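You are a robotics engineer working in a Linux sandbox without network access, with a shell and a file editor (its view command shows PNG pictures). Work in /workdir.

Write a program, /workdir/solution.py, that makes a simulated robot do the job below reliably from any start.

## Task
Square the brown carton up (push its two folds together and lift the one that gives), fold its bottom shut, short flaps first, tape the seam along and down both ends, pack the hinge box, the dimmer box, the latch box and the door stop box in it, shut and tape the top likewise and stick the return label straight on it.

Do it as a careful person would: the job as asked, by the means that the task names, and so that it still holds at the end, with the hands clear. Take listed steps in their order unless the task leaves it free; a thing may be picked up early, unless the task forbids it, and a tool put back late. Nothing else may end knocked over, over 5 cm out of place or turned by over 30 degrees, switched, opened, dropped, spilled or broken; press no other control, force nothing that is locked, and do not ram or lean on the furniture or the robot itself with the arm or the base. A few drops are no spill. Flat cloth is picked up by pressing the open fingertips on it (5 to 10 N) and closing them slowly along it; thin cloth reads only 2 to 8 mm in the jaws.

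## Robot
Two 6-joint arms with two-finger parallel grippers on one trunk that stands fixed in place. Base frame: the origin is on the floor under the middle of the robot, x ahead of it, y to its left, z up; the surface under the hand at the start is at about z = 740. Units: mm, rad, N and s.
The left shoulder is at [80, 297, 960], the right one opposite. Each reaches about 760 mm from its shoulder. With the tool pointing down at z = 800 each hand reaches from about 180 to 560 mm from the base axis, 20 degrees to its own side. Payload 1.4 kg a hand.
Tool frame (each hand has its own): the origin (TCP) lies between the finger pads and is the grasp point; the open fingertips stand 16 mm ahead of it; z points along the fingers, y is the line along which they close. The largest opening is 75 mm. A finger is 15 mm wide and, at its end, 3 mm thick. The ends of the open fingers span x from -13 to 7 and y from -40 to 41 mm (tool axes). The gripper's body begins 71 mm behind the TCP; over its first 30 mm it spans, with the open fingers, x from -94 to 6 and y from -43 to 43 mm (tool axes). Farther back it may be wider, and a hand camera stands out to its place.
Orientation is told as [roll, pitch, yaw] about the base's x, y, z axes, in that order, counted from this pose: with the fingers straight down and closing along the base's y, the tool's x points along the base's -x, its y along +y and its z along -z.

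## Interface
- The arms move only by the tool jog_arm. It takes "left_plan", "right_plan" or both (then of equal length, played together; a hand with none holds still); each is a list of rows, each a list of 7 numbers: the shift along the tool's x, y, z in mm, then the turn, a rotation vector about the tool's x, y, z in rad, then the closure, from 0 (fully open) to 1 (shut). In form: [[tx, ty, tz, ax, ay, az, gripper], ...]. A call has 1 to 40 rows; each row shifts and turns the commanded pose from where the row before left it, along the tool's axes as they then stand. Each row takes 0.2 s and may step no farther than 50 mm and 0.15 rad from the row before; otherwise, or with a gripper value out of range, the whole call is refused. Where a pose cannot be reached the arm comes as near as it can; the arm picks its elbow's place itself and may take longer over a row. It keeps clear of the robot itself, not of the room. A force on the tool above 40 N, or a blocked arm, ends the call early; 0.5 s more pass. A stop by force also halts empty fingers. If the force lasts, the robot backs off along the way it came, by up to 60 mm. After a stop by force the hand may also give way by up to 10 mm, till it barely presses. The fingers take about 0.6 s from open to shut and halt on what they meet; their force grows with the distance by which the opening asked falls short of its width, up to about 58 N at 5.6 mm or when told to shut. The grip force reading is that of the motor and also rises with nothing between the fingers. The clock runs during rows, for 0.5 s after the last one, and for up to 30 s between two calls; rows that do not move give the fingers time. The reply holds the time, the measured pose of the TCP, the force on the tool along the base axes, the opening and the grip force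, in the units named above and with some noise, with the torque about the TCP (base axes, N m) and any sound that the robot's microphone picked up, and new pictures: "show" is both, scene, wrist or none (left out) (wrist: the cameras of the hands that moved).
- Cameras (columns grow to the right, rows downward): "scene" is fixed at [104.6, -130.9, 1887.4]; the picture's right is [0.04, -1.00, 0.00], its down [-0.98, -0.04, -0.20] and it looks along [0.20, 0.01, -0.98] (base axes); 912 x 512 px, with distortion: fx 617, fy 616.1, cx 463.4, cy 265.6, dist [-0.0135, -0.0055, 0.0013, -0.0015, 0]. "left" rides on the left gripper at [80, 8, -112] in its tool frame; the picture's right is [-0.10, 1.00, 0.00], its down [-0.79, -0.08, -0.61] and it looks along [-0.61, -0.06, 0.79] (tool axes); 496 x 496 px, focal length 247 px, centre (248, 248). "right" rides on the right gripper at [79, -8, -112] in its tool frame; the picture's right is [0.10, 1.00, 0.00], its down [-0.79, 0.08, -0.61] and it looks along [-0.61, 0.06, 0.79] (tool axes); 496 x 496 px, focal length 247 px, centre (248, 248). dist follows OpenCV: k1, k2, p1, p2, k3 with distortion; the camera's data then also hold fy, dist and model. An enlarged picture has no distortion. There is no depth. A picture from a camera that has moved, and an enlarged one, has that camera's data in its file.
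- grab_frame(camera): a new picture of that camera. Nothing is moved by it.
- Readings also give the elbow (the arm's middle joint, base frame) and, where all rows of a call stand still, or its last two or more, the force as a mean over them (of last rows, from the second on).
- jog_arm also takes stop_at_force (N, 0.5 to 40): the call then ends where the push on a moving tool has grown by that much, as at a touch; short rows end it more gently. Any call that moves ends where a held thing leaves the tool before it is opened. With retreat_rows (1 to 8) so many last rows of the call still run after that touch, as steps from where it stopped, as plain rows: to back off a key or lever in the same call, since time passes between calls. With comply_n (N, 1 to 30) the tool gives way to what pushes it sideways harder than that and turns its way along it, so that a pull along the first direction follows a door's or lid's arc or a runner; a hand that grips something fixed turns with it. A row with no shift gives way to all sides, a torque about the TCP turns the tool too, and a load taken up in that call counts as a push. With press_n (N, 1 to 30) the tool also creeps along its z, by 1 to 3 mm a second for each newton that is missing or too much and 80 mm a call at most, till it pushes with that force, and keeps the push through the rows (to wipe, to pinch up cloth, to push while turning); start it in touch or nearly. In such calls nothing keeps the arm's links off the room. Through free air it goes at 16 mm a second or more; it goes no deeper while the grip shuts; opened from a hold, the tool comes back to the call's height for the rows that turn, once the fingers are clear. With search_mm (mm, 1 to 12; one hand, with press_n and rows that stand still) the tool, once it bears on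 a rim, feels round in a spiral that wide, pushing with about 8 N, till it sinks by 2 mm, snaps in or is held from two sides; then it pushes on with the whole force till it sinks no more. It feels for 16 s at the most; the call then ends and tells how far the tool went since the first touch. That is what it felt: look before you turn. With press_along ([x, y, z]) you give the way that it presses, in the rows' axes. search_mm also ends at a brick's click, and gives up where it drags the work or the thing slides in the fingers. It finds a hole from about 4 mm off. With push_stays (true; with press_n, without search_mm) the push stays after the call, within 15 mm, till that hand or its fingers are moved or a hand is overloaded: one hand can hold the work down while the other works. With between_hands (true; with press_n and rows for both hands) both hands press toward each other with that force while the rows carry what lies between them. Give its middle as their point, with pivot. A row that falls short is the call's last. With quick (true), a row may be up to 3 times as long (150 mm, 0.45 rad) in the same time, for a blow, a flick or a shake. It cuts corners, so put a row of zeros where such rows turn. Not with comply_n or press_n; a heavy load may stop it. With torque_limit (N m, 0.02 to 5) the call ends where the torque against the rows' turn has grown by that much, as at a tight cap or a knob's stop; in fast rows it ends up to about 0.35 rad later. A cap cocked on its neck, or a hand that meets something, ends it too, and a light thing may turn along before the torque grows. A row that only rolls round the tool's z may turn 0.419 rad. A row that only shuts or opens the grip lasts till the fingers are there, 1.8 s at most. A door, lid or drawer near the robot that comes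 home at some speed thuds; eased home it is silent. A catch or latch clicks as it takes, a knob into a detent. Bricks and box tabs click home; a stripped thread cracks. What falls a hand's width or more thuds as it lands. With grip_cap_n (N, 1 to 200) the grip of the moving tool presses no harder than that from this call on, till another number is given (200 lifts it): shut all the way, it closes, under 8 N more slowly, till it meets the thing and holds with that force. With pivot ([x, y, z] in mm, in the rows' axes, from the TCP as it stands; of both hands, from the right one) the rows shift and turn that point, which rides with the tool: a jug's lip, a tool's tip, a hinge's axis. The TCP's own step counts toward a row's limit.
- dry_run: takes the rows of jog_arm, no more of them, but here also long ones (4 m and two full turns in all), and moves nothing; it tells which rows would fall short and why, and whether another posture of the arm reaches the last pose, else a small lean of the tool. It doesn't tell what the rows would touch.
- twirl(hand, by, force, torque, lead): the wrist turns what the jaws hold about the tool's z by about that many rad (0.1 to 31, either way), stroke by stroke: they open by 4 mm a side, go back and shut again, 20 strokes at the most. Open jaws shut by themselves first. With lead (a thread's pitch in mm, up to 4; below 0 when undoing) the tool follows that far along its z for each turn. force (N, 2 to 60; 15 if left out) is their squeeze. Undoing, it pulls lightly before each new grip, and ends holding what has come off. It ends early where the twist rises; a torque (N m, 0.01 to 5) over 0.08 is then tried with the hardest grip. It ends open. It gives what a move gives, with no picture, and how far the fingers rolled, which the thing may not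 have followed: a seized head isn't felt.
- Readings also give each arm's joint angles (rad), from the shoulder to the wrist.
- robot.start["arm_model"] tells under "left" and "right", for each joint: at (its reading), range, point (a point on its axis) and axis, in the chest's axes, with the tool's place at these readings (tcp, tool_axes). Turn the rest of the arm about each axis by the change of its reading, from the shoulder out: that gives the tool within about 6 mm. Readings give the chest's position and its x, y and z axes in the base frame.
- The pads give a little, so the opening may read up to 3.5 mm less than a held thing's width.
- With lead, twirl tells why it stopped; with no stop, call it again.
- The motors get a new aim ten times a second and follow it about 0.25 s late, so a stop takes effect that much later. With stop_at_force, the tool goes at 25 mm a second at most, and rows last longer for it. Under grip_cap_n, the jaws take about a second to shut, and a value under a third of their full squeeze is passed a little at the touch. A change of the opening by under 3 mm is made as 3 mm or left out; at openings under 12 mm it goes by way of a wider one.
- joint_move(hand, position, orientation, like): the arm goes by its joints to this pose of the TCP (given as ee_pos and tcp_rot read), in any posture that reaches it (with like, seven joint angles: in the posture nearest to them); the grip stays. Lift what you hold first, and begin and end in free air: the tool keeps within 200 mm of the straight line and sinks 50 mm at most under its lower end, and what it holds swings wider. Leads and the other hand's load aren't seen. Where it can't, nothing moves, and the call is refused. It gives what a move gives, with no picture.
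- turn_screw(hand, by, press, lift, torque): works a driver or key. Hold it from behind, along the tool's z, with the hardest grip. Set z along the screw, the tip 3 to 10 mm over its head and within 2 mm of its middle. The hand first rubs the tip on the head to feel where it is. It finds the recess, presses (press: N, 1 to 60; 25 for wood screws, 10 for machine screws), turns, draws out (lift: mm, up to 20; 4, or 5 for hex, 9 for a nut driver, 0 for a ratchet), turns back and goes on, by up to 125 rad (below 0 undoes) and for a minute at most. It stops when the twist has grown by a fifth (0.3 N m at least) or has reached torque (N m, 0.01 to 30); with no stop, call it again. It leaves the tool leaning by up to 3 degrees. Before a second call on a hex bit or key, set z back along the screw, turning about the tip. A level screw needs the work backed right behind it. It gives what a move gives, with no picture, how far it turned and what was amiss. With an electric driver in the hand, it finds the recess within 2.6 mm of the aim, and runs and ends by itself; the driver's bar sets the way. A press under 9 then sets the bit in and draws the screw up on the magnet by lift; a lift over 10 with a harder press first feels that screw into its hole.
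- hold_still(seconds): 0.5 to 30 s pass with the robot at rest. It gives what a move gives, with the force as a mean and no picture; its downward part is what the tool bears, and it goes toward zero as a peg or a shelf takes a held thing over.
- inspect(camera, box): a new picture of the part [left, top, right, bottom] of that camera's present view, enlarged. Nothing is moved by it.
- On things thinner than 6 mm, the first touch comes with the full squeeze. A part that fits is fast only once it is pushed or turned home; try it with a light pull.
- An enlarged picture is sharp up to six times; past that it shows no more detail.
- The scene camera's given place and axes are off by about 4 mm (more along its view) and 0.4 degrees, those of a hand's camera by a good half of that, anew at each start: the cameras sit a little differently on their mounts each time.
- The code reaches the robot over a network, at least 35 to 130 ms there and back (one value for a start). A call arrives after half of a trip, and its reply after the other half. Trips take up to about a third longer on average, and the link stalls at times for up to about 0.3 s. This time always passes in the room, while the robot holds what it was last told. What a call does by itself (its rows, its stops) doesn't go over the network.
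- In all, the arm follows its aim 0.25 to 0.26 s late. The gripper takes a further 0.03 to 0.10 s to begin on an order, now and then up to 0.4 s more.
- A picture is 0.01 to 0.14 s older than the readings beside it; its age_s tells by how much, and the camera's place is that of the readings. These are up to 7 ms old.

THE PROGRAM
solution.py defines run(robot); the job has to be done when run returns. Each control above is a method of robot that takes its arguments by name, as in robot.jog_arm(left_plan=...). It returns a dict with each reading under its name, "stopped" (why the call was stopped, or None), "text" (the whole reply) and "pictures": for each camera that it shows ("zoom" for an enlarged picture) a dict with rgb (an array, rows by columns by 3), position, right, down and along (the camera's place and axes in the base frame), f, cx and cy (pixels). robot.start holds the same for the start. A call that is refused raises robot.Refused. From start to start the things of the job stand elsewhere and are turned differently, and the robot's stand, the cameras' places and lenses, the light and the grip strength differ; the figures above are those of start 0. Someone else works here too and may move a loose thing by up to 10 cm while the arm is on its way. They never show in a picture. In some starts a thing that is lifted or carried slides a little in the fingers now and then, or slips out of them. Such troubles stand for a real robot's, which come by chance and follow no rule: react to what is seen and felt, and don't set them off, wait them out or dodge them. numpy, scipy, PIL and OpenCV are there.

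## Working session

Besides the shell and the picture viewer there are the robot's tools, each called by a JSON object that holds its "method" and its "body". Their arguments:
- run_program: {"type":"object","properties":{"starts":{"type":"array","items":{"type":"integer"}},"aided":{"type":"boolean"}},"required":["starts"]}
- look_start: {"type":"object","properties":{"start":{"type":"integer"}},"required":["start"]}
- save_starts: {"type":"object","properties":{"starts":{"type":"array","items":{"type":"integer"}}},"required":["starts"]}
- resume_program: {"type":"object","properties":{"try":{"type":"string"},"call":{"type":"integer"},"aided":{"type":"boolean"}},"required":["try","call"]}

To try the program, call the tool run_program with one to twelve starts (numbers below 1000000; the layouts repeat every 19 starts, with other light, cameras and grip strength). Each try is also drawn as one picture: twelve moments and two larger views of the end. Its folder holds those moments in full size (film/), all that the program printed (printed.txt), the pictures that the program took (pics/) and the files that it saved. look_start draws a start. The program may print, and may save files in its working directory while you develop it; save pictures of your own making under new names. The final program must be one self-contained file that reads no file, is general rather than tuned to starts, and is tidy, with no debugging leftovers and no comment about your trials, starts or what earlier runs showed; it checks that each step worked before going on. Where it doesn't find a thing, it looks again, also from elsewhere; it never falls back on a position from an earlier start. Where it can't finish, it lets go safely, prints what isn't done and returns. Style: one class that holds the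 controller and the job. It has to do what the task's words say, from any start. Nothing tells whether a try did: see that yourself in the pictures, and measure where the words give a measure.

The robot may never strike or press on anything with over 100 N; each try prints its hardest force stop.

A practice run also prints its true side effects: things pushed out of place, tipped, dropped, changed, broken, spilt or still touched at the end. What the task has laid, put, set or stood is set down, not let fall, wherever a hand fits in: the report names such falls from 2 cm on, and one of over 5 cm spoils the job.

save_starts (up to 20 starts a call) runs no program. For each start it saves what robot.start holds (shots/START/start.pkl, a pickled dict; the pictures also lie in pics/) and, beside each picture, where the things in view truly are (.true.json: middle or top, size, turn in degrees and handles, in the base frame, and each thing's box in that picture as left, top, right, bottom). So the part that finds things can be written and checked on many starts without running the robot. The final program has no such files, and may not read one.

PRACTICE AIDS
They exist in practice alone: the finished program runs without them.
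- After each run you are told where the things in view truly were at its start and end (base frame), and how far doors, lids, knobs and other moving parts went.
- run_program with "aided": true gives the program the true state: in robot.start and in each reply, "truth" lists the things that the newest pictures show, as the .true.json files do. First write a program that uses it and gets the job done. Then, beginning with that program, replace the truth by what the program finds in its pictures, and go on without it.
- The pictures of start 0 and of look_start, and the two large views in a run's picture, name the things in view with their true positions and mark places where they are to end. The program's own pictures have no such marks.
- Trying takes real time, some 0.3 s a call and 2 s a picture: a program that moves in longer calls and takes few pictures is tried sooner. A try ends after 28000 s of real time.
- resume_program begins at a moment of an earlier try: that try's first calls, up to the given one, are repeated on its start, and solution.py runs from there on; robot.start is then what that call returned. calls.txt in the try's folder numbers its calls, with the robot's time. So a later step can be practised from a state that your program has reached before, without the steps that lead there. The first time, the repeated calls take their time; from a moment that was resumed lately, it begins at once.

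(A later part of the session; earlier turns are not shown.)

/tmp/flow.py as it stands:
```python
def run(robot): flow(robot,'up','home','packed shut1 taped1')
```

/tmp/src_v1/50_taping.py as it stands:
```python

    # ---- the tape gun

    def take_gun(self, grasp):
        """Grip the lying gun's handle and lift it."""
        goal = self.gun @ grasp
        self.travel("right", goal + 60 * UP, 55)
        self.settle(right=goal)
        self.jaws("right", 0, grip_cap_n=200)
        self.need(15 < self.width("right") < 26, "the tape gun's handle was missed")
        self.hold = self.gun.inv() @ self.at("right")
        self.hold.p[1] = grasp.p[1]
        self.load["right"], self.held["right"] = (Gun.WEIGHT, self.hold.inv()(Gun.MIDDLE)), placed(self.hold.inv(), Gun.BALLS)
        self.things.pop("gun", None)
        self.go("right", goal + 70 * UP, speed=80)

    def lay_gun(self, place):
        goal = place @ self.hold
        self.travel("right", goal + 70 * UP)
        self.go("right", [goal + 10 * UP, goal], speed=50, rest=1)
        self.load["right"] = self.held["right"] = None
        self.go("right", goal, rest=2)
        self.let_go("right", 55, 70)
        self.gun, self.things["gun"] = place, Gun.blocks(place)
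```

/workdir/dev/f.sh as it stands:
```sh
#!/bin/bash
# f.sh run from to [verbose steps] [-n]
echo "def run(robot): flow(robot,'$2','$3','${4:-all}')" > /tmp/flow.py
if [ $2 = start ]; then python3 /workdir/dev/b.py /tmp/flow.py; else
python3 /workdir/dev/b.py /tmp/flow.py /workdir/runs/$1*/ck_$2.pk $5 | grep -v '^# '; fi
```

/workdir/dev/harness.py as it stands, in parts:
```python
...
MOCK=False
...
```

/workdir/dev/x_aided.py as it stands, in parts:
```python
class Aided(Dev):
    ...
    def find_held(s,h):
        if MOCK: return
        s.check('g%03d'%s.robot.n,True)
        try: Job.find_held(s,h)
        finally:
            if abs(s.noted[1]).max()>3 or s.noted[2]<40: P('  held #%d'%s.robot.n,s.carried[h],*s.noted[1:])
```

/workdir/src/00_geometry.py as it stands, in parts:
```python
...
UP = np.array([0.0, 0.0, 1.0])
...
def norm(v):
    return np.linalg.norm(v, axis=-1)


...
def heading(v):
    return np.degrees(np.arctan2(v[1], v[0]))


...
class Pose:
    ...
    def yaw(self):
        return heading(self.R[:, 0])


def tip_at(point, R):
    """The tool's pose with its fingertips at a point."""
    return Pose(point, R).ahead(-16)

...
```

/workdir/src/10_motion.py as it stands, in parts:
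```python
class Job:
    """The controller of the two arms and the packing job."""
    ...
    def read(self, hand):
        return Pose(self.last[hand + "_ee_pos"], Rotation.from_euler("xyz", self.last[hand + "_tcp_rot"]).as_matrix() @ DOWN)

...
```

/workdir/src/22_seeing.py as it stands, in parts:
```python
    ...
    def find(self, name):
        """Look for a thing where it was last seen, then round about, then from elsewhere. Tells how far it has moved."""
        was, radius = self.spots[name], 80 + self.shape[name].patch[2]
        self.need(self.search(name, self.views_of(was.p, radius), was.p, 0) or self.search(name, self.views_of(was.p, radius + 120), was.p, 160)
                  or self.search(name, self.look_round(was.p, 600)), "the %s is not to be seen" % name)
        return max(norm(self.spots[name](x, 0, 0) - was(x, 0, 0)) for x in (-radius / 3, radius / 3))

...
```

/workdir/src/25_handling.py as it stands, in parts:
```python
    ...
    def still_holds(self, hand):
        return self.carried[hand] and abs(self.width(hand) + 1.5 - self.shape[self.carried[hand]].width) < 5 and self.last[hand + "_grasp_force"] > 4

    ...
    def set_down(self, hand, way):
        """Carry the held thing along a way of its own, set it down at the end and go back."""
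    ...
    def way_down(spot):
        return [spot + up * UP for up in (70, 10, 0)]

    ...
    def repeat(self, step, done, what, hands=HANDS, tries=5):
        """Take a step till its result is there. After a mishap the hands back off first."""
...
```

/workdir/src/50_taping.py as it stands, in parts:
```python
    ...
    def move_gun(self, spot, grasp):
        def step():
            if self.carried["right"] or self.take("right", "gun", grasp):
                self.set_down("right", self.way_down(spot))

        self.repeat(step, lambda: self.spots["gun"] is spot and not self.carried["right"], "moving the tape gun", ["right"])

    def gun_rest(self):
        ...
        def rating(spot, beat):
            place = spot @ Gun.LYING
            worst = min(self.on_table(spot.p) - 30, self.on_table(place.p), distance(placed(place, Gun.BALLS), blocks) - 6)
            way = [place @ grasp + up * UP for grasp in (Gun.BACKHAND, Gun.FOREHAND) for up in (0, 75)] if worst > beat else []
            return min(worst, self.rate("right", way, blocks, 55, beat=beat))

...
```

```bash
cd /workdir && cat dev/b.py dev/x_aided.py dev/x_common.py dev/mock.py dev/lib.py dev/notes.sh dev/mont.py
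```

```text
#!/usr/bin/env python3
"""b.py exp.py [checkpoint.pk]  -> /workdir/solution.py (dev build)"""
import sys,glob,base64,zlib,ast,pickle
src=''.join(open(f).read() for f in sorted(glob.glob('/workdir/src/[0-8]*.py')))
st=base64.b64encode(zlib.compress(open(sys.argv[2],'rb').read())).decode() if len(sys.argv)>2 else ''
out=src+open('/workdir/dev/harness.py').read()+open('/workdir/dev/x_common.py').read()+open('/workdir/dev/x_aided.py').read()+open('/workdir/dev/x_flow.py').read()+'STATE=%r\n'%st+open(sys.argv[1]).read()
ast.parse(out); open('/workdir/solution.py','w').write(out)
if st: print('resume at call',pickle.load(open(sys.argv[2],'rb'))['ncall'])
if st and '-n' not in sys.argv:
    import subprocess; sys.stdout.flush(); subprocess.run(['python3','/workdir/dev/mock.py']+sys.argv[2:])
class Aided(Dev):
    flipped=False
    def look(s,*a):
        v=Dev.look(s,*a); s.seen={**getattr(s,'seen',{}),**{t['name'].replace('brown carton ',''):t for t in v.truth or []}}; return v
    def play(s,*a,**k): s.seen={}; return Dev.play(s,*a,**k)
    def true_carton(s,T):
        c=s.carton; K={'left':0,'right':1,'back':3 if s.flipped else 2,'front':2 if s.flipped else 3}; T=dict(T); up,lo=c.upper.copy(),c.lower.copy(); sq=c.square
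        if 'brown carton' in T: T['front wall']=T['brown carton']
        for n,t in T.items():
            w=n.split()
            if n in('left wall','right wall','back wall'): sq=t['now'] if (w[0]!='back')!=s.flipped else 180-t['now']
            if w[-1]=='flap': (up if (w[1]=='bottom')!=s.flipped else lo)[K[w[0]]]=t['now']
        def res(x):
            m=Carton(spot_at(*x),c.height,sq,up,lo); r=[(x[2]-c.spot.yaw())*.01]
            for n,t in T.items():
                w=n.split()
                if w[-1]=='wall': r+=list(m.wall(K[w[0]])[0].p-t['centre'])
                if w[-1]=='flap': r+=list(m.flap(K[w[0]],1 if (w[1]=='bottom')!=s.flipped else -1)(0,0,42.5)-t['centre'])
            return r
        o=least_squares(res,[*c.spot.p[:2],c.spot.yaw()]); return Carton(spot_at(*o.x),c.height,sq,up,lo),np.abs(o.fun).max()
    def find_carton(s,*a,**k):
        if MOCK: return 0
        s.check('c%03d'%s.robot.n,True)
        try: return Job.find_carton(s,*a,**k)
        finally:
            e=s.carton; o=' carton #%d %s sq%d sc%d'%(s.robot.n,I([*e.spot.p[:2],e.spot.yaw()]),e.square,s.noted[-1])
            if s.seen:
                c,bad=s.true_carton(s.seen); d=c.spot.inv()@e.spot; o+=' err%s %s %s%s'%(I([*d.p[:2],d.yaw(),e.square-c.square]),I(c.upper),I(c.lower),' BAD%d'%bad if bad>5 else '')
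            if o.split('sc')[0].split(' ',3)[3]!=getattr(s,'lasto',''): print(o)
            s.lasto=o.split('sc')[0].split(' ',3)[3]
    def find(s,n):
        if MOCK: return 0
        d=Job.find(s,n)
        if d>8: P(' ',n,'moved',d,'#%d'%s.robot.n)
        return d
    def search(s,n,views,*a):
        r=Job.search(s,n,views,*a); T={t['name'].replace('brown carton ',''):t for v in views for t in v.truth or []}; sc=s.noted[-1]; t=None
        if n=='gun' and 'red tape gun' in T: t=gun_frame(T)@Gun.LYING.inv()
        if n in BOXES and n in T: t=Pose(T[n]['centre'],rz(T[n]['yaw']))
        e=r and t and np.r_[(s.spots[n].p-t.p)[:2],wrap(s.spots[n].yaw()-t.yaw(),180)]
        if not r or sc<42 or (t and abs(e).max()>7): print('  search #%d'%s.robot.n,n,r,'sc%d'%sc,I(e) if r and t else '')
        return r
    def find_held(s,h):
        if MOCK: return
        s.check('g%03d'%s.robot.n,True)
        try: Job.find_held(s,h)
        finally:
            if abs(s.noted[1]).max()>3 or s.noted[2]<40: P('  held #%d'%s.robot.n,s.carried[h],*s.noted[1:])
def flat_frame(T):
    ins=T['inside']; C=rz(ins['yaw']+90); return Pose(vec(*ins['top'][:2],740)+C@vec(44.5,0,0),C)
def tip(P,R): return Pose(P,R).ahead(-16)
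def front_frame(T):
    c=T['brown carton']; return Pose(vec(*c['centre'][:2],740),rz(c['yaw']+90))
def gun_frame(T):
    g=T['red tape gun']; return Pose(g['centre'],rz(g['yaw']))@Pose((141,-44,0))
def lookat(s,h,cam,at,up=(0,0,1)):
    z=unit(vec(at)-vec(cam)); R=axes(z,y=-vec(up)); return Pose(cam,R)@s.mount[h].inv()
def gunR(psi,phi):
    d=vec(cos(psi),sin(psi),0); z=vec(0,0,1)
    u=-z*cos(phi)-d*sin(phi); v=-d*cos(phi)+z*sin(phi)
    return np.column_stack([u,v,np.cross(u,v)])
def clamp(h,K,pitch,gap=0,f=0,t=30):
    s=SIDE[h]; e=vec(cos(pitch),0,-sin(pitch)); n=vec(0,-s,0)
    R=axes(n*cos(t)+e*sin(t),x=n); c=-n*(123.4+gap)
    return (K@Pose(c-R@vec(7,0,16),R)).pushing(K.R@n*f,K(c))
def true_things(s):
    T=s.T()
    for n,t in T.items():
        if n.endswith('box') or n in('red tape gun',): s.things[n]=[Block(Pose(t['centre'],rz(t['yaw'])),t['size'])]
    if 'return label' in T:
        t=T['return label']; s.things['feeder']=[Block(Pose(t['centre'],rz(t['yaw']+90))@Pose((15,0,-37)),(145,120,76))]
    s.things['card']=[Block(Pose((675,42,873),ry(25)),(10,420,300))]
def true_carton(T):
    g=lambda n:vec(T[n]['centre'])
    return Carton(front_frame(T)@Pose((0,-87*cos(T['left wall']['now']),1.75+87*sin(T['left wall']['now'])),ry(-90)),T['left wall']['now'])
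import itertools
def standing(s):
    T={}
    for cam in ('scene','left','right'):
        s.look(cam); T.update(s.T())
        if all(k in T for k in ('left wall','right wall','brown carton','back wall')): break
    g=lambda n:vec(T[n]['centre'])
    if 'left wall' in T and 'right wall' in T: y=g('left wall')-g('right wall'); c=(g('left wall')+g('right wall'))/2; yaw=wrap(heading(y)-90,180)
    else: c=(g('brown carton')+g('back wall'))/2; yaw=wrap(T['brown carton']['yaw']+90,180)
    sq=T['left wall']['now'] if 'left wall' in T else 180-T['back wall']['now']
    s.carton.pose=Pose(c,rz(yaw)); s.carton.square=sq; return s.carton
def tool(h,yaw,pitch,lean,spin):
    k=SIDE[h]; return rz(-k*yaw)@ry(-pitch)@rx(-k*lean)@DOWN@rz(k*spin)
def true_gun(s):
    for cam in ('scene','right','left'):
        s.look(cam)
        if 'red tape gun' in s.T() and not MOCK: s.gun=gun_frame(s.T()); P('gun',s.gun.p,s.gun.yaw()); break
    s.things.pop('red tape gun',None); s.things['gun']=Gun.blocks(s.gun)
def watch(s,h,at,cams,avoid=None):
    def mk(c,a):
        z=unit(vec(at)-vec(c)); return [Pose(c,axes(z,x=(0,0,1))@rz(a))@s.mount[h].inv()]
    o=s.choose(h,mk,product(cams,range(0,360,20)),s.blocks(),75,avoid,enough=10,what='watch'); s.travel(h,mk(*o)[0],75)
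"""kinematic dry run of solution.py: mock.py checkpoint"""
import sys,os,glob,pickle,io,contextlib,traceback
ck=os.path.abspath(sys.argv[1]); os.makedirs('/tmp/mock',exist_ok=True); os.chdir('/tmp/mock')
exec(open('/workdir/solution.py').read())
d=dec(pickle.load(open(ck,'rb'))); truth={}
for f in sorted(glob.glob(os.path.dirname(ck)+'/t[0-9]*.pk')):
    if int(f.split('/t')[-1][:-3])<=d['ncall']: truth.update({t['name']:t for t in pickle.load(open(f,'rb')) or []})
st=pickle.load(open('/workdir/shots/%d/start.pkl'%(int(os.path.dirname(ck).split('start')[-1])%19),'rb'))
class Mock:
    Refused=ValueError
    def __init__(s): s.pose=dict(d['sent']); s.state=dict(d['last'],truth=list(truth.values()),stopped=None,text=''); s.start=dict(s.state)
    def jog_arm(s,**k):
        for h in HANDS:
            for r in k.get(h+'_plan',[]): s.pose[h]=s.pose[h]@Pose(r[:3],rot(r[3:6])); s.state[h+'_grip_width']=max(3,75*(1-r[6]))
            s.state[h+'_ee_pos']=list(s.pose[h].p); s.state[h+'_tcp_rot']=list(Rotation.from_matrix(s.pose[h].R@DOWN).as_euler('xyz'))
        s.state['time']+=.5+.2*max(len(k.get(h+'_plan',[])) for h in HANDS); return dict(s.state)
    def hold_still(s,**k): return dict(s.state)
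    def grab_frame(s,camera): return dict(text='',pictures={camera:st['pictures'][camera]})
    def inspect(s,camera,box): return dict(text='',pictures={'zoom':st['pictures'][camera]})
o=io.StringIO(); m=Mock(); MOCK=True
try:
    with contextlib.redirect_stdout(o): run(m)
except Exception: print(''.join(traceback.format_exc().splitlines(True)[-12:]))
print(''.join(l for l in o.getvalue().splitlines(True) if '!!' in l or l.startswith('#') or '-v' in sys.argv),end='')
print('mock: %.0f s'%(m.state['time']-m.start['time']))
import glob,sys,json
exec(''.join(open(f).read() for f in sorted(glob.glob('/workdir/src/[0-8]*.py')))+open('/workdir/dev/harness.py').read())
def loadview(run,n):
    v=View.__new__(View); v.__dict__.update(dec(pickle.load(open(f'/workdir/runs/{run}/v{n:03d}.pk','rb')))); v.rgb=cv2.imread(f'/workdir/runs/{run}/v{n:03d}.png')[...,::-1].copy(); return v
def loadtruth(run,n): return {t['name'].replace('brown carton ',''):t for t in pickle.load(open(f'/workdir/runs/{run}/t{n:03d}.pk','rb')) or []}
def viewlist(run): return sorted(int(f.split('/v')[-1][:-3]) for f in glob.glob(f'/workdir/runs/{run}/v[0-9]*.pk'))
def loadjob(run,ck):
    j=Job.__new__(Job); j.__dict__.update(dec(pickle.load(open(f'/workdir/runs/{run}/ck_{ck}.pk','rb')))); return j
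def alltruth(s):
    T={}
    for c in ('scene','left','right'):
        for t in json.load(open(f'/workdir/shots/{s%19}/pics/000_{c}.true.json'))['things']: T[t['name'].replace('brown carton ','')]=t
    return T
def poly(im,v,Pts,col=(0,255,255),closed=True,k=1):
    Pts=vec(Pts)
    if closed: Pts=np.vstack([Pts,Pts[:1]])
    for a,b in zip(Pts[:-1],Pts[1:]):
        Q=a+(b-a)*np.linspace(0,1,12)[:,None]; Q=Q[(Q-v.pose.p)@v.pose.R[:,2]>10]
        if len(Q)>1: cv2.polylines(im,[np.round((v.project(Q)*k-.5)*16).astype(np.int32)],False,col,1,cv2.LINE_AA,4)
def rect(v,o,ex,ey,xr,yr,sc,grid=None):
    X,Y=np.meshgrid(np.arange(xr[0],xr[1],1/sc),np.arange(yr[1],yr[0],-1/sc))
    im=v.sample(v.project(vec(o)+X[...,None]*vec(ex)+Y[...,None]*vec(ey)),v.rgb)
    if grid:
        g=im.copy()
        for x in range(int(np.ceil(xr[0]/grid)*grid),int(xr[1]),grid):
            u=int((x-xr[0])*sc); cv2.line(g,(u,0),(u,g.shape[0]),(0,255,255),1); cv2.putText(im,str(x),(u+2,12),0,.35,(255,255,0),1)
        for y in range(int(np.ceil(yr[0]/grid)*grid),int(yr[1]),grid):
            w=int((yr[1]-y)*sc); cv2.line(g,(0,w),(g.shape[1],w),(0,255,255),1); cv2.putText(im,str(y),(2,w-2),0,.35,(255,255,0),1)
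        im=cv2.addWeighted(im,.75,g,.25,0)
    return im
def save(im,f='/tmp/m.png'): Image.fromarray(im).save(f)
def tile(ims,cols,w=None):
    if w: ims=[cv2.resize(i,(w,int(i.shape[0]*w/i.shape[1])),interpolation=cv2.INTER_AREA) for i in ims]
    h=max(i.shape[0] for i in ims);w=max(i.shape[1] for i in ims)
    ims=[np.pad(i,((0,h-i.shape[0]),(0,w-i.shape[1]),(0,0))) for i in ims]; ims+=[ims[0]*0]*(-len(ims)%cols)
    save(np.vstack([np.hstack(ims[i:i+cols]) for i in range(0,len(ims),cols)]))
exec(open('/workdir/dev/x_common.py').read())
def draw(im,v,parts,col=(0,255,255),k=1):
    e=edge_points(parts); P_=np.einsum("nij,nj->ni", vec([b.pose.R for b in parts])[e[0]], e[1]) + vec([b.pose.p for b in parts])[e[0]]
    for u in v.project(P_[v.outline(parts,e,3)[0]]): cv2.circle(im,tuple(np.int32((u*k-.5)*16).tolist()),24,col,-1,cv2.LINE_AA,4)
def fixview(j,v):
    for k in 'balls grey grid arm_depth depth'.split(): setattr(v,k,None)
    v.maps={}
    if getattr(v,'hands',None) is None: v.hands={h:(forward(h,inverse(h,p)[0]-j.offset[h]*(v.call>24)),w) for h,(p,w) in v.arms.items()}
    return j.place_view(v)
def surveyed(run):
    j=loadjob(run,'cal'); j.things={}; j.carton=None; j.grey={}; j.held={h:None for h in HANDS}
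    V=[loadview(run,n) for n in viewlist(run) if n<=j.ncall]
    for v in V:
        if not hasattr(v,'arms'):
            L=[l for l in open(f'/workdir/runs/{run}/log.txt') if 'left_ee_pos' in l and int(l.split()[0][1:])<=v.call]
            if L:
                g=lambda k:json.loads(re.search(k+r': (\[[^]]*\])',L[-1])[1]); v.arms={h:(Pose(g(h+'_ee_pos'),Rotation.from_euler('xyz',g(h+'_tcp_rot')).as_matrix()@DOWN),0) for h in HANDS}
    V=[fixview(j,v) for v in V if hasattr(v,'arms')]; j.learn_grey(V); return j,V
def show(v,parts,reach=3,H=496):
    k=H/v.rgb.shape[0]; im=cv2.resize(v.rgb,None,fx=k,fy=k)
    e=edge_points(parts); P_=np.einsum("nij,nj->ni", vec([b.pose.R for b in parts])[e[0]], e[1]) + vec([b.pose.p for b in parts])[e[0]]
    i,out,end,clear,filled=v.outline(parts,e,reach)
    for u,c,f in zip(v.project(P_[i]),clear,filled): cv2.circle(im,tuple(np.int32((u*k-.5)*16).tolist()),32,(0,255,0) if c>.5 else (0,120,255) if f>.5 else (255,0,0),-1,cv2.LINE_AA,4)
    return im
def getviews(j,run,a,b): return [fixview(j,loadview(run,n)) for n in viewlist(run) if a<=n<=b]
#!/bin/bash
# notes.sh run from to
awk -v a=$2 -v b=$3 '{n=substr($1,2)+0; if(n>=a&&n<=b) print}' /workdir/runs/$1*/notes.txt | sed -E 's/  +/ /g; s/ P\(0,0,0\)//g'
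import sys
from PIL import Image,ImageDraw
cols=int(sys.argv[1]); w=int(sys.argv[2]); fs=sys.argv[3:]
ims=[Image.open(f).convert('RGB') for f in fs]
ims=[i.resize((w,int(i.height*w/i.width)),Image.LANCZOS) for i in ims]
rows=[ims[i:i+cols] for i in range(0,len(ims),cols)]
hs=[max(i.height for i in r) for r in rows]
W=Image.new('RGB',(w*cols,sum(hs))); y=0;k=0
for r,h in zip(rows,hs):
    for j,i in enumerate(r):
        W.paste(i,(j*w,y)); d=ImageDraw.Draw(W); t=fs[k].split('/')[-1][:-4]; d.rectangle([j*w,y,j*w+6*len(t)+4,y+12],fill='black'); d.text((j*w+2,y),t,fill='yellow'); k+=1
    y+=h
W.save('/tmp/m.png')
```

```bash
cd /workdir && cat dev/harness.py; ls runs | tail -12; df -h /workdir | tail -1; ls runs/063_start8 | grep ck_ | tr '\n' ' '
```

```text
import contextlib,json,pickle,base64,zlib,time,traceback
from PIL import Image
np.set_printoptions(precision=1,suppress=True,linewidth=200)
MOCK=False
class Counter:
    def __init__(s,robot,n): s.__dict__.update(r=robot,n=n,start=robot.start,Refused=robot.Refused,truth=robot.start.get('truth'),log=open('log.txt','w'))
    def __getattr__(s,k):
        f=getattr(s.r,k)
        def g(**kw):
            r=f(**kw); s.n+=1
            if r.get('truth'): s.truth=r['truth']
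            s.log.write('#%d %s %s | %s\n'%(s.n,k,{a:(len(b) if a.endswith('plan') else b) for a,b in kw.items()},r['text'].replace('\n',' ')[:1500])); s.log.flush()
            if r.get('stopped'): print('  [%d] STOP'%s.n,r['stopped'][:90])
            if 'out of reach' in r['text']: print('  [%d] SHORT'%s.n,r['text'].split('out of reach')[1][:140])
            return r
        return g
def P(*a): print(*[np.round(v,1) if isinstance(v,(float,np.floating)) else v for v in a])
def I(v): return '('+','.join('%d'%round(x) for x in v)+')'
class Dev(Job):
    def __init__(s,robot):
        s.views=0
        if STATE:
            d=pickle.loads(zlib.decompress(base64.b64decode(STATE)))
            s.__dict__.update(dec(d)); s.robot=Counter(robot,s.ncall); s.last=dict(s.last,**{k:v for k,v in robot.start.items() if k.startswith(('left_','right_','time'))})
            if 'goal' not in s.__dict__: s.goal={h:s.corrected(h,s.sent[h]) for h in HANDS}; s.load={h:None for h in HANDS}
            if 'things' not in s.__dict__: s.things={}; s.carton=None; s.held={h:None for h in HANDS}
            if 'scene' not in s.__dict__: s.scene=s.scene0; s.lens={h:View(h,dict(rgb=np.zeros((496,496,3)),right=(1,0,0),down=(0,1,0),along=(0,0,1),position=(0,0,0),f=247,cx=248,cy=248)) for h in HANDS}
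            if 'extra' not in s.__dict__: s.extra={h:np.zeros(3) for h in HANDS}; s.point={h:vec(0,0,16) for h in HANDS}
        else: Job.__init__(s,Counter(robot,0))
    def check(s,name,quiet=False):
        s.ncall=s.robot.n; d={k:v for k,v in s.__dict__.items() if k not in('robot','seen')}
        d['last']={k:v for k,v in s.last.items() if k not in('pictures','truth')}
        pickle.dump(enc(d),open('ck_%s.pk'%name,'wb'))
        if not quiet: print('CK',name,'call',s.robot.n,'t=%.0f'%s.last['time'])
    def look(s,camera,box=None):
        v=Job.look(s,camera,box); v.call=s.robot.n; v.arms={h:(s.at(h),s.width(h)) for h in HANDS}
        pickle.dump(enc({k:x for k,x in v.__dict__.items() if k!='rgb'}),open('v%03d.pk'%s.robot.n,'wb')); cv2.imwrite('v%03d.png'%s.robot.n,v.rgb[...,::-1])
        pickle.dump(s.robot.truth,open('t%03d.pk'%s.robot.n,'wb')); v.truth=s.robot.truth
        return v
    def snap(s,name,cam='scene',at=None,r=260):
        box=None
        if at is not None:
            v=s.scene if cam=='scene' else s.look(cam); u=v.project(vec(at)); k=r*v.f[0]/norm(vec(at)-v.pose.p); h=vec(k*v.size[0]/v.size[1],k); h=h/max(1,(2*h/v.size).max())
            u=np.clip(u,h,v.size-h); box=[*(u-h),*(u+h)]
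        v=s.look(cam,box); Image.fromarray(v.rgb).save(name+'.png'); return v
    def note(s,*a):
        s.noted=a
        with open('notes.txt','a') as f, contextlib.redirect_stdout(f):
            s.rep('#%d '%s.robot.n+' '.join(str(np.round(v,1) if not isinstance(v,str) else v) for v in a),end='')
            if getattr(s,'verbose',0) and a[0] not in('search','carton','held'): s.snap('n%03d'%s.robot.n,at=s.carton.pose.p); s.ang()
            else: print()
    def choose(s,hand,make,options,blocks,*a,**k):
        t=time.time(); options=list(options); least=k.pop('least',0); o=Job.choose(s,hand,make,options,blocks,*a,least=-999,**k); kk={x:y for x,y in k.items() if x!='what'}; r=s.rate(hand,make(*o),blocks,*a,**kk)
        if r<k.get('enough',15)-3 or MOCK: print('#' if r>=least else '!!',hand,k.get('what'),[round(float(v)) if np.isscalar(v) and not isinstance(v,str) else '.' for v in o],'%.0f (%.1fs)'%(r,time.time()-t))
        if r<least and not MOCK: raise Failed('no room for %s'%k.get('what'))
        return o
    def need(s,*a):
        if not MOCK: Job.need(*a)
    def T(s): return {t['name'].replace('brown carton ',''):t for t in s.robot.truth or []}
    def ang(s,tag=''):
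        T=s.T(); c=T.get('brown carton',{})
        print('  ',tag,' '.join('%s=%d'%(''.join(w[0] for w in k.replace('back','B').split()),t['now']) for k,t in sorted(T.items()) if 'now' in t and abs(t['now'])>2 and k not in('back wall',) and not(k=='right wall' and 'left wall' in T)),I(c.get('centre',[])),c.get('yaw'))
    def rep(s,tag='',hs=HANDS,end='\n'):
        o='%s'%tag
        for h in hs:
            a,c=s.at(h),s.aim(h); o+=' |%s e%s P%s w%.0f'%(h[0],I(a(s.point[h])-c(s.point[h])),I(c.push[:3]),s.width(h))
        print(o,end=end)
    def play(s,plans,**o):
        for h,pl in plans.items():
            m=min(s.room(h,p) for p,g in pl)
            if m<0: print('  !! room',h,round(m,1),'call',s.robot.n+1)
            if m<-8 and not MOCK: raise Failed('out of reach')
        r=Job.play(s,plans,**o)
        with open('k.txt','a') as f:
            for h in plans: f.write(json.dumps([s.robot.n,h,list(inverse(h,s.sent[h])[0]),list(inverse(h,s.read(h))[0]),s.last[h+'_force'],s.last[h+'_ft_torque']])+'\n')
        return r
def enc(o):
    if isinstance(o,Pose): return ('POSE',o.p,o.R,o.push)
    if isinstance(o,(Block,Carton,Shape)): return ('OBJ',type(o).__name__,enc(o.__dict__))
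    if isinstance(o,View): return ('VIEW',enc({k:v for k,v in o.__dict__.items() if k not in('rgb','maps','grid','depth','arm_depth')}))
    if isinstance(o,dict): return {k:enc(v) for k,v in o.items()}
    if isinstance(o,(list,tuple)): return type(o)(enc(v) for v in o)
    return o
def dec(o):
    if isinstance(o,tuple) and o and isinstance(o[0],str) and o[0]=='OBJ':
        v=object.__new__(globals()[o[1]]); v.__dict__.update(dec(o[2])); return v
    if isinstance(o,tuple) and o and isinstance(o[0],str) and o[0]=='POSE': return Pose(*o[1:])
    if isinstance(o,tuple) and o and isinstance(o[0],str) and o[0]=='VIEW':
        v=View.__new__(View); v.__dict__.update(dec(o[1])); return v
    if isinstance(o,dict): return {k:dec(v) for k,v in o.items()}
    if isinstance(o,(list,tuple)): return type(o)(dec(v) for v in o)
    return o
056_start8
057_start8
058_start8
059_start8
060_start8
061_start8
062_start8
063_start8
064_start8
065_start8
066_start8
067_start8
/dev/vda        252G  5.3G   76G   7% /
ck_c179.pk ck_c289.pk ck_c339.pk ck_c352.pk ck_g176.pk ck_lying.pk ck_taped0.pk ck_up.pk 
```

View /workdir/start0/pics/000_scene.png

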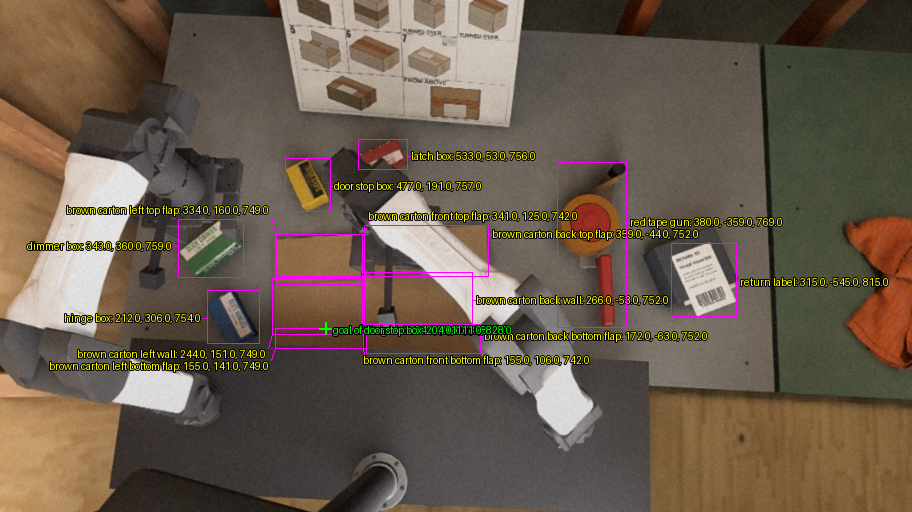

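```bash
cd /workdir && python3 - <<'E'
import re
p='src/50_taping.py'; s=open(p).read()
s=s.replace("way = [place @ grasp + up * UP for grasp","way = [spot @ grasp + up * UP for grasp"); open(p,'w').write(s)
p='dev/x_aided.py'; s=open(p).read()
s=s.replace("    def find_held(s,h):","    def still_holds(s,h): return s.carried[h] if MOCK else Job.still_holds(s,h)\n    def find_held(s,h):"); open(p,'w').write(s)
E
time dev/f.sh 063 up home "packed shut1 taped1"
```

```text
resume at call 355
Traceback (most recent call last):
  File "/workdir/dev/mock.py", line 22, in <module>
    with contextlib.redirect_stdout(o): run(m)
                                        ~~~^^^
  File "<string>", line 2001, in run
  File "<string>", line 1998, in flow
  File "<string>", line 1990, in tape
  File "<string>", line 1537, in move_gun
  File "<string>", line 1172, in repeat
Failed: moving the tape gun did not succeed

mock: 383 s
real	0m54.618s
user	0m49.868s
sys	0m0.634s
```

```bash
cd /workdir && python3 dev/mock.py runs/063_start8/ck_up.pk -v | grep -v '^   ' | tail -40
```

```text
Traceback (most recent call last):
  File "/workdir/dev/mock.py", line 22, in <module>
  File "<string>", line 2001, in run
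  File "<string>", line 1998, in flow
  File "<string>", line 1990, in tape
  File "<string>", line 1537, in move_gun
  File "<string>", line 1172, in repeat
Failed: moving the tape gun did not succeed

CK packed call 445 t=588
# left taking a short flap [20] 6 (0.0s)
# right taking a short flap [20] 6 (0.0s)
# left a short flap [10] 5 (0.0s)
# left the far flap [42] 6 (0.0s)
# right a short flap [10] 5 (0.0s)
# right the short flaps [0] 4 (0.0s)
# right the near flap [12, -35, 0] 10 (0.0s)
# left the far flap [42] 6 (0.0s)
# right the near flap [12, -35, 0] 10 (0.0s)
CK shut1 call 570 t=691
mock: 383 s
```

```bash
cd /workdir && python3 - <<'E'
p='src/50_taping.py'; s=open(p).read()
s=s.replace('''                self.set_down("right", self.way_down(spot))

        self.repeat(step, lambda: self.spots["gun"] is spot and not self.carried["right"], "moving the tape gun", ["right"])''','''                self.set_down("right", self.way_down(spot))
                self.find("gun")

        self.repeat(step, lambda: self.spots["gun"].off(spot, 120) < 28 and not self.carried["right"], "moving the tape gun", ["right"])''')
open(p,'w').write(s)
p='src/00_geometry.py'; s=open(p).read()
s=s.replace('''        return heading(self.R[:, 0])
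''','''        return heading(self.R[:, 0])

    def off(self, other, length):
        """How far a thing of some half length lies from another placement."""
        return max(norm(self(x, 0, 0) - other(x, 0, 0)) for x in (-length, length))
''')
open(p,'w').write(s)
p='src/22_seeing.py'; s=open(p).read()
s=s.replace('''return max(norm(self.spots[name](x, 0, 0) - was(x, 0, 0)) for x in (-radius / 3, radius / 3))''','''return self.spots[name].off(was, radius / 3)''')
open(p,'w').write(s)
E
time dev/f.sh 063 up home "packed shut1 taped1"
```

```text
resume at call 355
mock: 343 s
real	0m53.454s
user	0m47.568s
sys	0m0.601s
```

{"method": "resume_program", "body": {"try": "063_start8", "call": 353, "aided": true}}

```text
start 8: the program crashed; ended at 730 s after 293 calls; force stops 0; side effects: returns right top is still touched; returns front top is still touched; picture: runs/068_start8/film.png
truly, at the start (base frame, mm): brown carton middle [353.0, 120.0, 742.0], turned -89.0 degrees; hinge box middle [352.0, 436.0, 754.0], turned -103.0 degrees; brown carton inside top [308.0, 119.0, 828.0], turned -89.0 degrees; dimmer box middle [543.0, 418.0, 759.0], turned -9.0 degrees; latch box middle [405.0, 316.0, 756.0], turned 115.0 degrees; door stop box middle [550.0, 297.0, 757.0], turned -1.0 degrees; return label middle [464.0, -403.0, 815.0], turned -89.0 degrees; brown carton back bottom flap middle [262.0, -52.0, 752.0], turned to 0.0 degrees (shut 90.0, open 0.0); brown carton back wall middle [356.0, -50.0, 752.0], turned to 178.0 degrees (shut 90.0, open 0.0); brown carton front bottom flap middle [259.0, 118.0, 742.0], turned to 0.0 degrees (shut 90.0, open 0.0); brown carton left bottom flap middle [262.0, 153.0, 749.0], turned to 0.0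 degrees (shut 90.0, open 0.0); brown carton back top flap middle [450.0, -48.0, 752.0], turned to 0.0 degrees (shut 90.0, open 0.0); brown carton left wall middle [352.0, 155.0, 749.0], turned to 2.0 degrees (shut 90.0, open 0.0); brown carton front top flap middle [447.0, 122.0, 742.0], turned to 0.0 degrees (shut 90.0, open 0.0); brown carton left top flap middle [442.0, 157.0, 749.0], turned to 0.0 degrees (shut 90.0, open 0.0); red tape gun middle [379.0, -271.0, 769.0], turned 3.0 degrees
truly, at the end (base frame, mm): brown carton middle [505.0, 44.0, 792.0], turned -66.0 degrees; hinge box middle [394.0, 36.0, 761.0], turned 102.0 degrees; dimmer box middle [485.0, -30.0, 781.0], turned -62.0 degrees; latch box middle [460.0, 60.0, 763.0], turned -80.0 degrees; door stop box middle [427.0, -54.0, 764.0], turned -66.0 degrees; return label middle [464.0, -403.0, 815.0], turned -89.0 degrees; brown carton right top flap middle [458.0, -69.0, 824.0], turned to 111.2 degrees (shut 90.0, open 0.0); brown carton back top flap middle [348.0, -31.0, 886.0], turned to 0.2 degrees (shut 90.0, open 0.0); brown carton back wall middle [348.0, -31.0, 792.0], turned to 91.7 degrees (shut 90.0, open 0.0); brown carton right wall middle [475.0, -105.0, 792.0], turned to 88.3 degrees (shut 90.0, open 0.0); brown carton right bottom flap middle [457.0, -66.0, 745.0], turned to 89.7 degrees (shut 90.0, open 0.0); brown carton front top flap middle [504.0, 44.0, 886.0], turned to 0.4 degrees (shut 90.0, open 0.0); brown carton back bottom flap middle [387.0, -13.0, 742.0], turned to 90.0 degrees (shut 90.0, open 0.0); brown carton left top flap middle [395.0, 80.0, 851.0], turned to 74.6 degrees (shut 90.0, open 0.0); brown carton front bottom flap middle [465.0, 26.0, 742.0],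 turned to 90.0 degrees (shut 90.0, open 0.0); brown carton left wall middle [377.0, 118.0, 792.0], turned to 88.3 degrees (shut 90.0, open 0.0)
truly, parts that move: brown carton back bottom flap turns from 90 (shut) to 0 (open) degrees: 0 at the start, 0 to 90.1 on the way, 90 at the end; brown carton back wall turns from 90 (shut) to 0 (open) degrees: 178 at the start, 91.7 to 178 on the way, 91.7 at the end; brown carton front bottom flap turns from 90 (shut) to 0 (open) degrees: 0 at the start, 0 to 90.1 on the way, 90 at the end; brown carton left bottom flap turns from 90 (shut) to 0 (open) degrees: 0 at the start, 0 to 89.9 on the way, 89.7 at the end; brown carton back top flap turns from 90 (shut) to 0 (open) degrees: 0 at the start, 0 to 0.2 on the way, 0.2 at the end; brown carton left wall turns from 90 (shut) to 0 (open) degrees: 2 at the start, 2 to 88.3 on the way, 88.3 at the end; brown carton front top flap turns from 90 (shut) to 0 (open) degrees: 0 at the start, -2.8 to 0.7 on the way, 0.4 at the end; brown carton left top flap turns from 90 (shut) to 0 (open) degrees: 0 at the start, -1.3 to 131.8 on the way, 74.6 at the end
ed 12.7 #386
 carton #389 (391,79,17) sq91 sc65 err(3,4,0,0) (0,-1,-3,0) (90,90,90,90)
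  !! room left -0.2 call 391
  held #403 latch box [-2.9  0.7 -4.7  1.2  9.3 -0.1] 63.9
 carton #443 (384,104,16) sq91 sc66 err(3,4,0,0) (0,-1,-3,0) (90,90,90,90)
  hinge box moved 20.8 #446
  latch box moved 10.3 #448
 carton #476 (381,116,16) sq91 sc66 err(3,4,0,0) (0,-1,-3,0) (90,90,90,90)
  hinge box moved 17.7 #478
  latch box moved 17.7 #480
 carton #507 (380,121,15) sq91 sc65 err(3,4,-1,0) (0,-1,-3,0) (90,90,90,90)
  search #509 hinge box True sc48 (-3,20,-1)
  search #511 latch box True sc51 (-3,18,0)
  latch box moved 8.4 #511
 carton #514 (380,121,16) sq91 sc66 err(3,4,0,0) (0,-1,-3,0) (90,90,90,90)
  held #528 door stop box [-4.   0.5 -7.1 -0.1  1.9  0.6] 74.0
  search #541 door stop box False sc29 
  search #544 door stop box False sc23 
  search #553 door stop box True sc51 (-23,4,41)
  door stop box moved 51.8 #553
 carton #556 (378,120,16) sq91 sc60 err(1,3,0,-1) (0,-1,-3,0) (90,90,90,90)
  held #570 dimmer box [ 1.4 -0.3 -4.2 -0.7  0.5  0. ] 75.7
CK packed call 587 t=670
Traceback (most recent call last):
  File "solution.py", line 2006, in run
    def run(robot): flow(robot,'up','home','packed shut1 taped1')
                    ~~~~^^^^^^^^^^^^^^^^^^^^^^^^^^^^^^^^^^^^^^^^^
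  File "solution.py", line 2003, in flow
    s.verbose=verbose=='all' or k in verbose.split(); STEPS[k](s); s.check(k)
                                                      ~~~~~~~~^^^
  File "solution.py", line 1994, in shut
    def shut(s): s.fold_in(); s.press_shut(); gun(s,Gun.BACKHAND)
                 ~~~~~~~~~^^
  File "solution.py", line 1479, in fold_in
    self.tuck("right", 1)
    ~~~~~~~~~^^^^^^^^^^^^
  File "solution.py", line 1438, in tuck
    self.on_track(hand)
    ~~~~~~~~~~~~~^^^^^^
  File "solution.py", line 692, in on_track
    self.need(norm(self.at(hand)(point) - self.aim(hand)(point)) < within, "the %s hand was held back" % hand)
    ~~~~~~~~~^^^^^^^^^^^^^^^^^^^^^^^^^^^^^^^^^^^^^^^^^^^^^^^^^^^^^^^^^^^^^^^^^^^^^^^^^^^^^^^^^^^^^^^^^^^^^^^^^
  File "solution.py", line 1854, in need
    if not MOCK: Job.need(*a)
                 ~~~~~~~~^^^^
  File "solution.py", line 687, in need
    raise Failed(trouble)
<run_path>.Failed: the right hand was held back
```

```bash
cd /workdir && cat runs/068_start8/printed.txt | head -8; dev/notes.sh 068 356 700 | grep -v 'search\|carton' | cut -c1-170; ls runs/068_start8/n*.png | tr '\n' ' ' | sed 's#runs/068_start8/##g'
```

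```text
 carton #358 (389,81,16) sq91 sc64 err(1,4,0,0) (0,0,-3,0) (90,90,90,90)
  held #373 hinge box [-1.6  0.7 -2.8 -0.1  9.4 -0.1] 79.0
  !! room left -0.7 call 374
  !! room left -0.2 call 375
  !! room left -0.7 call 383
  hinge box moved 12.7 #386
 carton #389 (391,79,17) sq91 sc65 err(3,4,0,0) (0,-1,-3,0) (90,90,90,90)
  !! room left -0.2 call 391
#358 pack hinge box 6 [21. 0. 20.5] |l e(2,1,0) w75 |r e(1,0,1) w74 fbf=90 ftf=-2 lbf=89 lw=88 (471,104,792) -74.0
#373 held [-1.6 0.7 -2.8 -0.1 9.4 -0.1] 79.0 |l e(-1,1,-1) w51 |r e(1,0,1) w74
#380 put [ 10.3 -11.2 7.3] |l e(10,-11,10) w51 |r e(1,0,1) w74 Bbf=90 fbf=90 lbf=89 lw=88 rbf=89 rtf=-2 (471,103,793) -73.0
#389 pack latch box 4.9 [21. 0. 25.8] |l e(2,-3,0) w59 |r e(1,0,1) w74 Bbf=90 ftf=-2 lw=88 rbf=89 (471,103,792) -73.0
#403 held [-2.9 0.7 -4.7 1.2 9.3 -0.1] 63.9 |l e(-1,2,0) w44 |r e(1,0,1) w74
#410 put [ 0.3 -0.7 2.8] |l e(0,-1,5) w44 |r e(1,0,1) w74 Bbf=90 fbf=90 ftf=-2 lbf=89 lw=88 rbf=89 (471,103,792) -73.0
#422 draw -76 |l e(-1,0,1) w60 |r e(1,0,1) w74 Bbf=90 fbf=90 ftf=-2 rbf=89 rw=88 (471,103,792) -73.0
#424 draw -76 |l e(-1,0,2) w60 |r e(1,0,1) w74 Bbf=90 fbf=90 ftf=-2 lbf=89 rbf=89 rw=88 (471,103,792) -73.0
#426 draw -75 |l e(0,0,2) P(1,0,-1) w60 |r e(1,0,1) w74 Bbf=90 fbf=90 ftf=-2 lbf=89 rbf=89 rw=88 (471,103,792) -73.0
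#428 draw -62 |l e(2,-2,3) P(0,1,-1) w60 |r e(1,0,1) w74 Bbf=90 fbf=90 ftf=-2 lbf=89 rbf=89 rw=88 (471,103,792) -73.0
#430 draw -48 |l e(5,-6,4) P(0,1,-2) w60 |r e(1,0,1) w74 Bbf=90 fbf=90 ftf=-2 lbf=89 rbf=89 rw=88 (471,103,792) -73.0
#432 draw -34 |l e(5,-5,3) P(0,1,-2) w60 |r e(1,0,1) w74 Bbf=90 fbf=90 ftf=-2 lbf=89 rbf=89 rw=88 (469,113,792) -73.0
#434 draw -20 |l e(0,-2,-1) P(0,2,-2) w60 |r e(1,0,1) w74 Bbf=90 fbf=90 ftf=-2 lbf=89 rbf=89 rw=88 (466,121,792) -74.0
#436 draw -10 |l e(-2,1,-2) P(0,2,-2) w60 |r e(1,0,1) w74 Bbf=90 fbf=90 ftf=-2 lbf=89 rbf=89 rw=88 (465,126,792) -74.0
#438 draw -6 |l e(-2,-1,-3) P(0,2,-2) w60 |r e(1,0,1) w74 Bbf=90 fbf=90 ftf=-2 lbf=89 rbf=89 rw=88 (465,126,792) -74.0
#455 draw -76 |l e(-1,0,3) w60 |r e(1,0,1) w74 Bbf=90 fbf=90 ftf=-2 rbf=89 rw=88 (465,126,792) -74.0
#457 draw -76 |l e(-1,0,0) P(0,0,-1) w60 |r e(1,0,1) w74 Bbf=90 fbf=90 ftf=-2 lbf=89 rbf=89 rw=88 (465,126,792) -74.0
#459 draw -75 |l e(0,-1,1) P(1,0,-1) w60 |r e(1,0,1) w74 Bbf=90 fbf=90 ftf=-2 lbf=89 rbf=89 rw=88 (465,126,792) -74.0
#461 draw -62 |l e(-4,10,-4) P(0,1,-1) w60 |r e(1,0,1) w74 Bbf=90 fbf=90 ftf=-2 lbf=89 rbf=89 rw=88 (465,126,792) -74.0
#463 draw -48 |l e(0,5,-1) P(0,0,-1) w60 |r e(1,0,1) w74 Bbf=90 fbf=90 ftf=-2 lbf=89 rbf=89 rw=88 (465,126,792) -74.0
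#465 draw -34 |l e(1,-3,0) P(0,0,-1) w60 |r e(1,0,1) w74 Bbf=90 fbf=90 ftf=-2 lbf=89 rbf=89 rw=88 (465,126,792) -74.0
#467 draw -20 |l e(5,-9,2) P(0,0,-1) w60 |r e(1,0,1) w74 Bbf=90 fbf=90 ftf=-2 lbf=89 rbf=89 rw=88 (465,128,792) -74.0
#469 draw -10 |l e(3,-6,1) P(0,1,-1) w60 |r e(1,0,1) w74 Bbf=90 fbf=90 ftf=-2 lbf=89 rbf=89 rw=88 (462,138,792) -74.0
#471 draw -6 |l e(1,-4,0) P(0,1,-1) w60 |r e(1,0,1) w74 Bbf=90 fbf=90 ftf=-2 lbf=89 lw=88 rbf=89 (462,138,792) -74.0
#486 draw -76 |l e(0,1,3) w60 |r e(1,0,1) w74 Bbf=90 fbf=90 ftf=-2 rbf=89 rw=88 (462,138,792) -74.0
#488 draw -76 |l e(0,0,1) P(0,0,-1) w60 |r e(1,0,1) w74 Bbf=90 fbf=90 ftf=-2 lbf=89 rbf=89 rw=88 (462,138,792) -74.0
#490 draw -75 |l e(-2,-1,1) P(0,0,-1) w60 |r e(1,0,1) w74 Bbf=90 fbf=90 ftf=-2 lbf=89 rbf=89 rw=88 (462,138,792) -74.0
#492 draw -62 |l e(-4,10,-5) P(0,1,-1) w60 |r e(1,0,1) w74 Bbf=90 fbf=90 ftf=-2 lbf=89 rbf=89 rw=88 (462,138,792) -74.0
#494 draw -48 |l e(0,3,-1) P(0,0,-1) w60 |r e(1,0,1) w74 Bbf=90 fbf=90 ftf=-2 lbf=89 rbf=89 rw=88 (462,138,792) -74.0
#496 draw -34 |l e(1,1,0) P(0,0,-1) w60 |r e(1,0,1) w74 Bbf=90 fbf=90 ftf=-2 lbf=89 rbf=89 rw=88 (462,138,792) -74.0
#498 draw -20 |l e(3,-6,2) P(0,0,-1) w60 |r e(1,0,1) w74 Bbf=90 fbf=90 ftf=-2 lbf=89 lw=88 rbf=89 (462,138,792) -74.0
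#500 draw -10 |l e(5,-8,1) P(0,0,-1) w60 |r e(1,0,1) w74 Bbf=90 fbf=90 ftf=-2 lbf=89 lw=88 rbf=89 (462,138,792) -74.0
#502 draw -6 |l e(4,-6,0) P(0,1,-1) w60 |r e(1,0,1) w74 Bbf=90 fbf=90 ftf=-2 lbf=89 lw=88 rbf=89 (461,143,792) -74.0
#514 pack door stop box 4.9 [ 0. 0. 24.] |l e(0,0,-3) w60 |r e(1,0,1) w74 Bbf=90 ftf=-2 lw=88 rbf=89 (461,143,792) -74.0
#528 held [-4. 0.5 -7.1 -0.1 1.9 0.6] 74.0 |l e(3,1,1) w48 |r e(1,0,1) w74
#535 put [-0.5 -0.4 0. ] |l e(2,-1,2) w48 |r e(1,0,1) w74 Bbf=90 fbf=90 ftf=-2 lbf=89 rbf=89 rw=88 (461,143,792) -74.0
#556 pack dimmer box 4.0 [-21. 0. 29.8] |l e(-1,2,0) w74 |r e(-1,0,0) w74 Bbf=90 ftf=-2 lbf=89 lw=88 (461,143,792) -74.0
#570 held [ 1.4 -0.3 -4.2 -0.7 0.5 0. ] 75.7 |l e(2,0,3) w55 |r e(-1,0,0) w74
#576 put [ 4.4 -3.9 18.3] |l e(7,-6,21) w53 |r e(-1,0,0) w74 Bbf=90 fbf=90 ftf=-2 lbf=89 rbf=89 rw=88 (461,143,792) -74.0
#593 push 5 |l e(0,8,0) P(0,-1,0) w9 |r e(-6,8,-2) P(0,1,-5) w3 ftf=-2 lbf=89 ltf=6 lw=88 rbf=89 (502,48,792) -69.0
#595 push 12 |l e(0,3,0) P(1,-4,-1) w17 |r e(-5,9,-2) P(0,2,-5) w3 ftf=-2 lbf=89 ltf=15 lw=88 rbf=89 (501,48,792) -68.0
#597 push 20 |l e(-1,2,-1) P(1,-5,-2) w24 |r e(-5,8,-2) P(0,2,-5) w3 ftf=-2 lbf=89 ltf=23 lw=88 rbf=89 (501,47,792) -68.0
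#599 push 30 |l e(-1,2,-1) P(1,-4,-2) w35 |r e(-4,6,-2) P(0,1,-5) w3 ftf=-2 lbf=89 ltf=32 lw=88 rbf=89 (501,47,792) -68.0
#601 push 42 |l e(-1,2,0) P(1,-4,-3) w34 |r e(-3,4,-2) P(1,0,-5) w3 Bbf=90 ftf=-2 lbf=89 ltf=42 lw=88 (502,45,792) -68.0
#603 push 55 |l e(0,1,0) P(1,-4,-3) w34 |r e(-2,3,-2) P(2,-1,-5) w3 Bbf=90 ftf=-2 lbf=89 ltf=55 lw=88 (502,44,792) -67.0
#605 push 70 |l e(0,1,1) P(1,-3,-4) w34 |r e(-2,2,-2) P(2,-2,-5) w3 Bbf=90 ftf=-2 lbf=89 ltf=69 lw=88 (502,44,792) -68.0
#607 push 85 |l e(0,1,0) P(0,-2,-4) w34 |r e(-2,1,-2) P(3,-4,-5) w3 Bbf=90 ftf=-2 lbf=89 ltf=84 lw=88 (502,44,792) -68.0
#609 push 100 |l e(0,0,2) P(0,-1,-4) w34 |r e(-1,1,-2) P(3,-5,-5) w3 Bbf=90 ftf=-2 lbf=89 ltf=98 lw=88 (503,44,792) -68.0
#611 push 112 |l e(4,-5,-5) P(0,0,-5) w37 |r e(-1,0,-2) P(4,-6,-5) w3 Bbf=90 fbf=90 lbf=89 ltf=115 lw=88 (503,44,792) -68.0
#613 push 122 |l e(3,-7,-3) P(-1,1,-4) w37 |r e(-1,-1,-2) P(4,-7,-5) w3 Bbf=90 fbf=90 lbf=89 ltf=120 lw=88 (503,44,792) -68.0
#615 push 130 |l e(0,-4,-2) P(-2,3,-3) w37 |r e(-1,-1,-2) P(5,-8,-5) w3 Bbf=90 fbf=90 lbf=89 ltf=128 lw=88 (503,44,792) -68.0
#617 push 134 |l e(-1,-2,-1) P(-2,4,-2) w37 |r e(-1,-1,-2) P(5,-8,-5) w3 Bbf=90 fbf=90 lbf=89 ltf=131 lw=88 (503,44,792) -68.0
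#625 push 5 |l e(-1,-1,1) P(0,-1,-5) w2 |r e(0,2,1) P(0,1,0) w9 lbf=89 ltf=74 lw=88 rbf=89 (503,44,792) -68.0
#627 push 12 |l e(-1,-1,1) P(1,-3,-5) w2 |r e(-1,3,2) P(-1,3,-1) w16 lbf=89 ltf=74 lw=88 rbf=89 rtf=8 (503,44,792) -68.0
#629 push 20 |l e(-1,-1,1) P(2,-3,-5) w2 |r e(0,1,2) P(-1,3,-2) w24 Bbf=90 ltf=74 lw=88 rbf=89 rtf=13 (503,44,792) -68.0
#631 push 30 |l e(-1,-1,1) P(2,-3,-5) w2 |r e(3,-7,4) P(-1,3,-3) w34 Bbf=90 ltf=74 lw=88 rbf=89 rtf=14 (503,44,792) -68.0
#633 push 42 |l e(-1,-1,1) P(1,-2,-5) w2 |r e(2,-6,3) P(-1,3,-4) w34 Bbf=90 ltf=74 lw=88 rbf=89 rtf=28 (503,44,792) -68.0
#635 push 55 |l e(-1,-1,1) P(1,-1,-5) w2 |r e(-1,0,0) P(-1,3,-6) w34 Bbf=90 ltf=74 lw=88 rbf=89 rtf=50 (503,44,792) -68.0
#637 push 70 |l e(0,1,1) P(1,0,-5) w2 |r e(-3,2,-1) P(-1,2,-6) w37 Bbf=90 ltf=74 lw=88 rbf=89 rtf=68 (503,44,792) -68.0
#639 push 85 |l e(0,1,0) P(1,0,-5) w2 |r e(-3,2,-4) P(0,1,-6) w37 Bbf=90 fbf=90 ltf=74 rbf=89 rtf=87 rw=88 (503,44,792) -68.0
#641 push 100 |l e(0,2,0) P(0,1,-5) w2 |r e(-2,0,-2) P(1,0,-5) w37 Bbf=90 fbf=90 ltf=74 rbf=89 rtf=102 rw=88 (503,44,792) -68.0
#643 push 112 |l e(0,2,0) P(0,2,-5) w2 |r e(-5,7,0) P(1,-1,-5) w37 Bbf=90 fbf=90 ltf=74 rbf=89 rtf=110 rw=88 (503,44,792) -68.0
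#645 push 122 |l e(0,2,0) P(0,3,-5) w2 |r e(-8,15,4) P(2,-3,-6) w37 Bbf=90 fbf=90 ltf=74 rbf=89 rtf=111 rw=88 (503,44,792) -68.0
#647 push 130 |l e(1,2,0) P(-1,3,-5) w3 |r e(-6,19,5) P(4,-6,-7) w36 Bbf=90 fbf=90 ltf=74 rbf=89 rtf=111 rw=88 (505,44,792) -66.0
n358.png n380.png n389.png n410.png n422.png n424.png n426.png n428.png n430.png n432.png n434.png n436.png n438.png n455.png n457.png n459.png n461.png n463.png n465.png n467.png n469.png n471.png n486.png n488.png n490.png n492.png n494.png n496.png n498.png n500.png n502.png n514.png n535.png n556.png n576.png n593.png n595.png n597.png n599.png n601.png n603.png n605.png n607.png n609.png n611.png n613.png n615.png n617.png n625.png n627.png n629.png n631.png n633.png n635.png n637.png n639.png n641.png n643.png n645.png n647.png 
```

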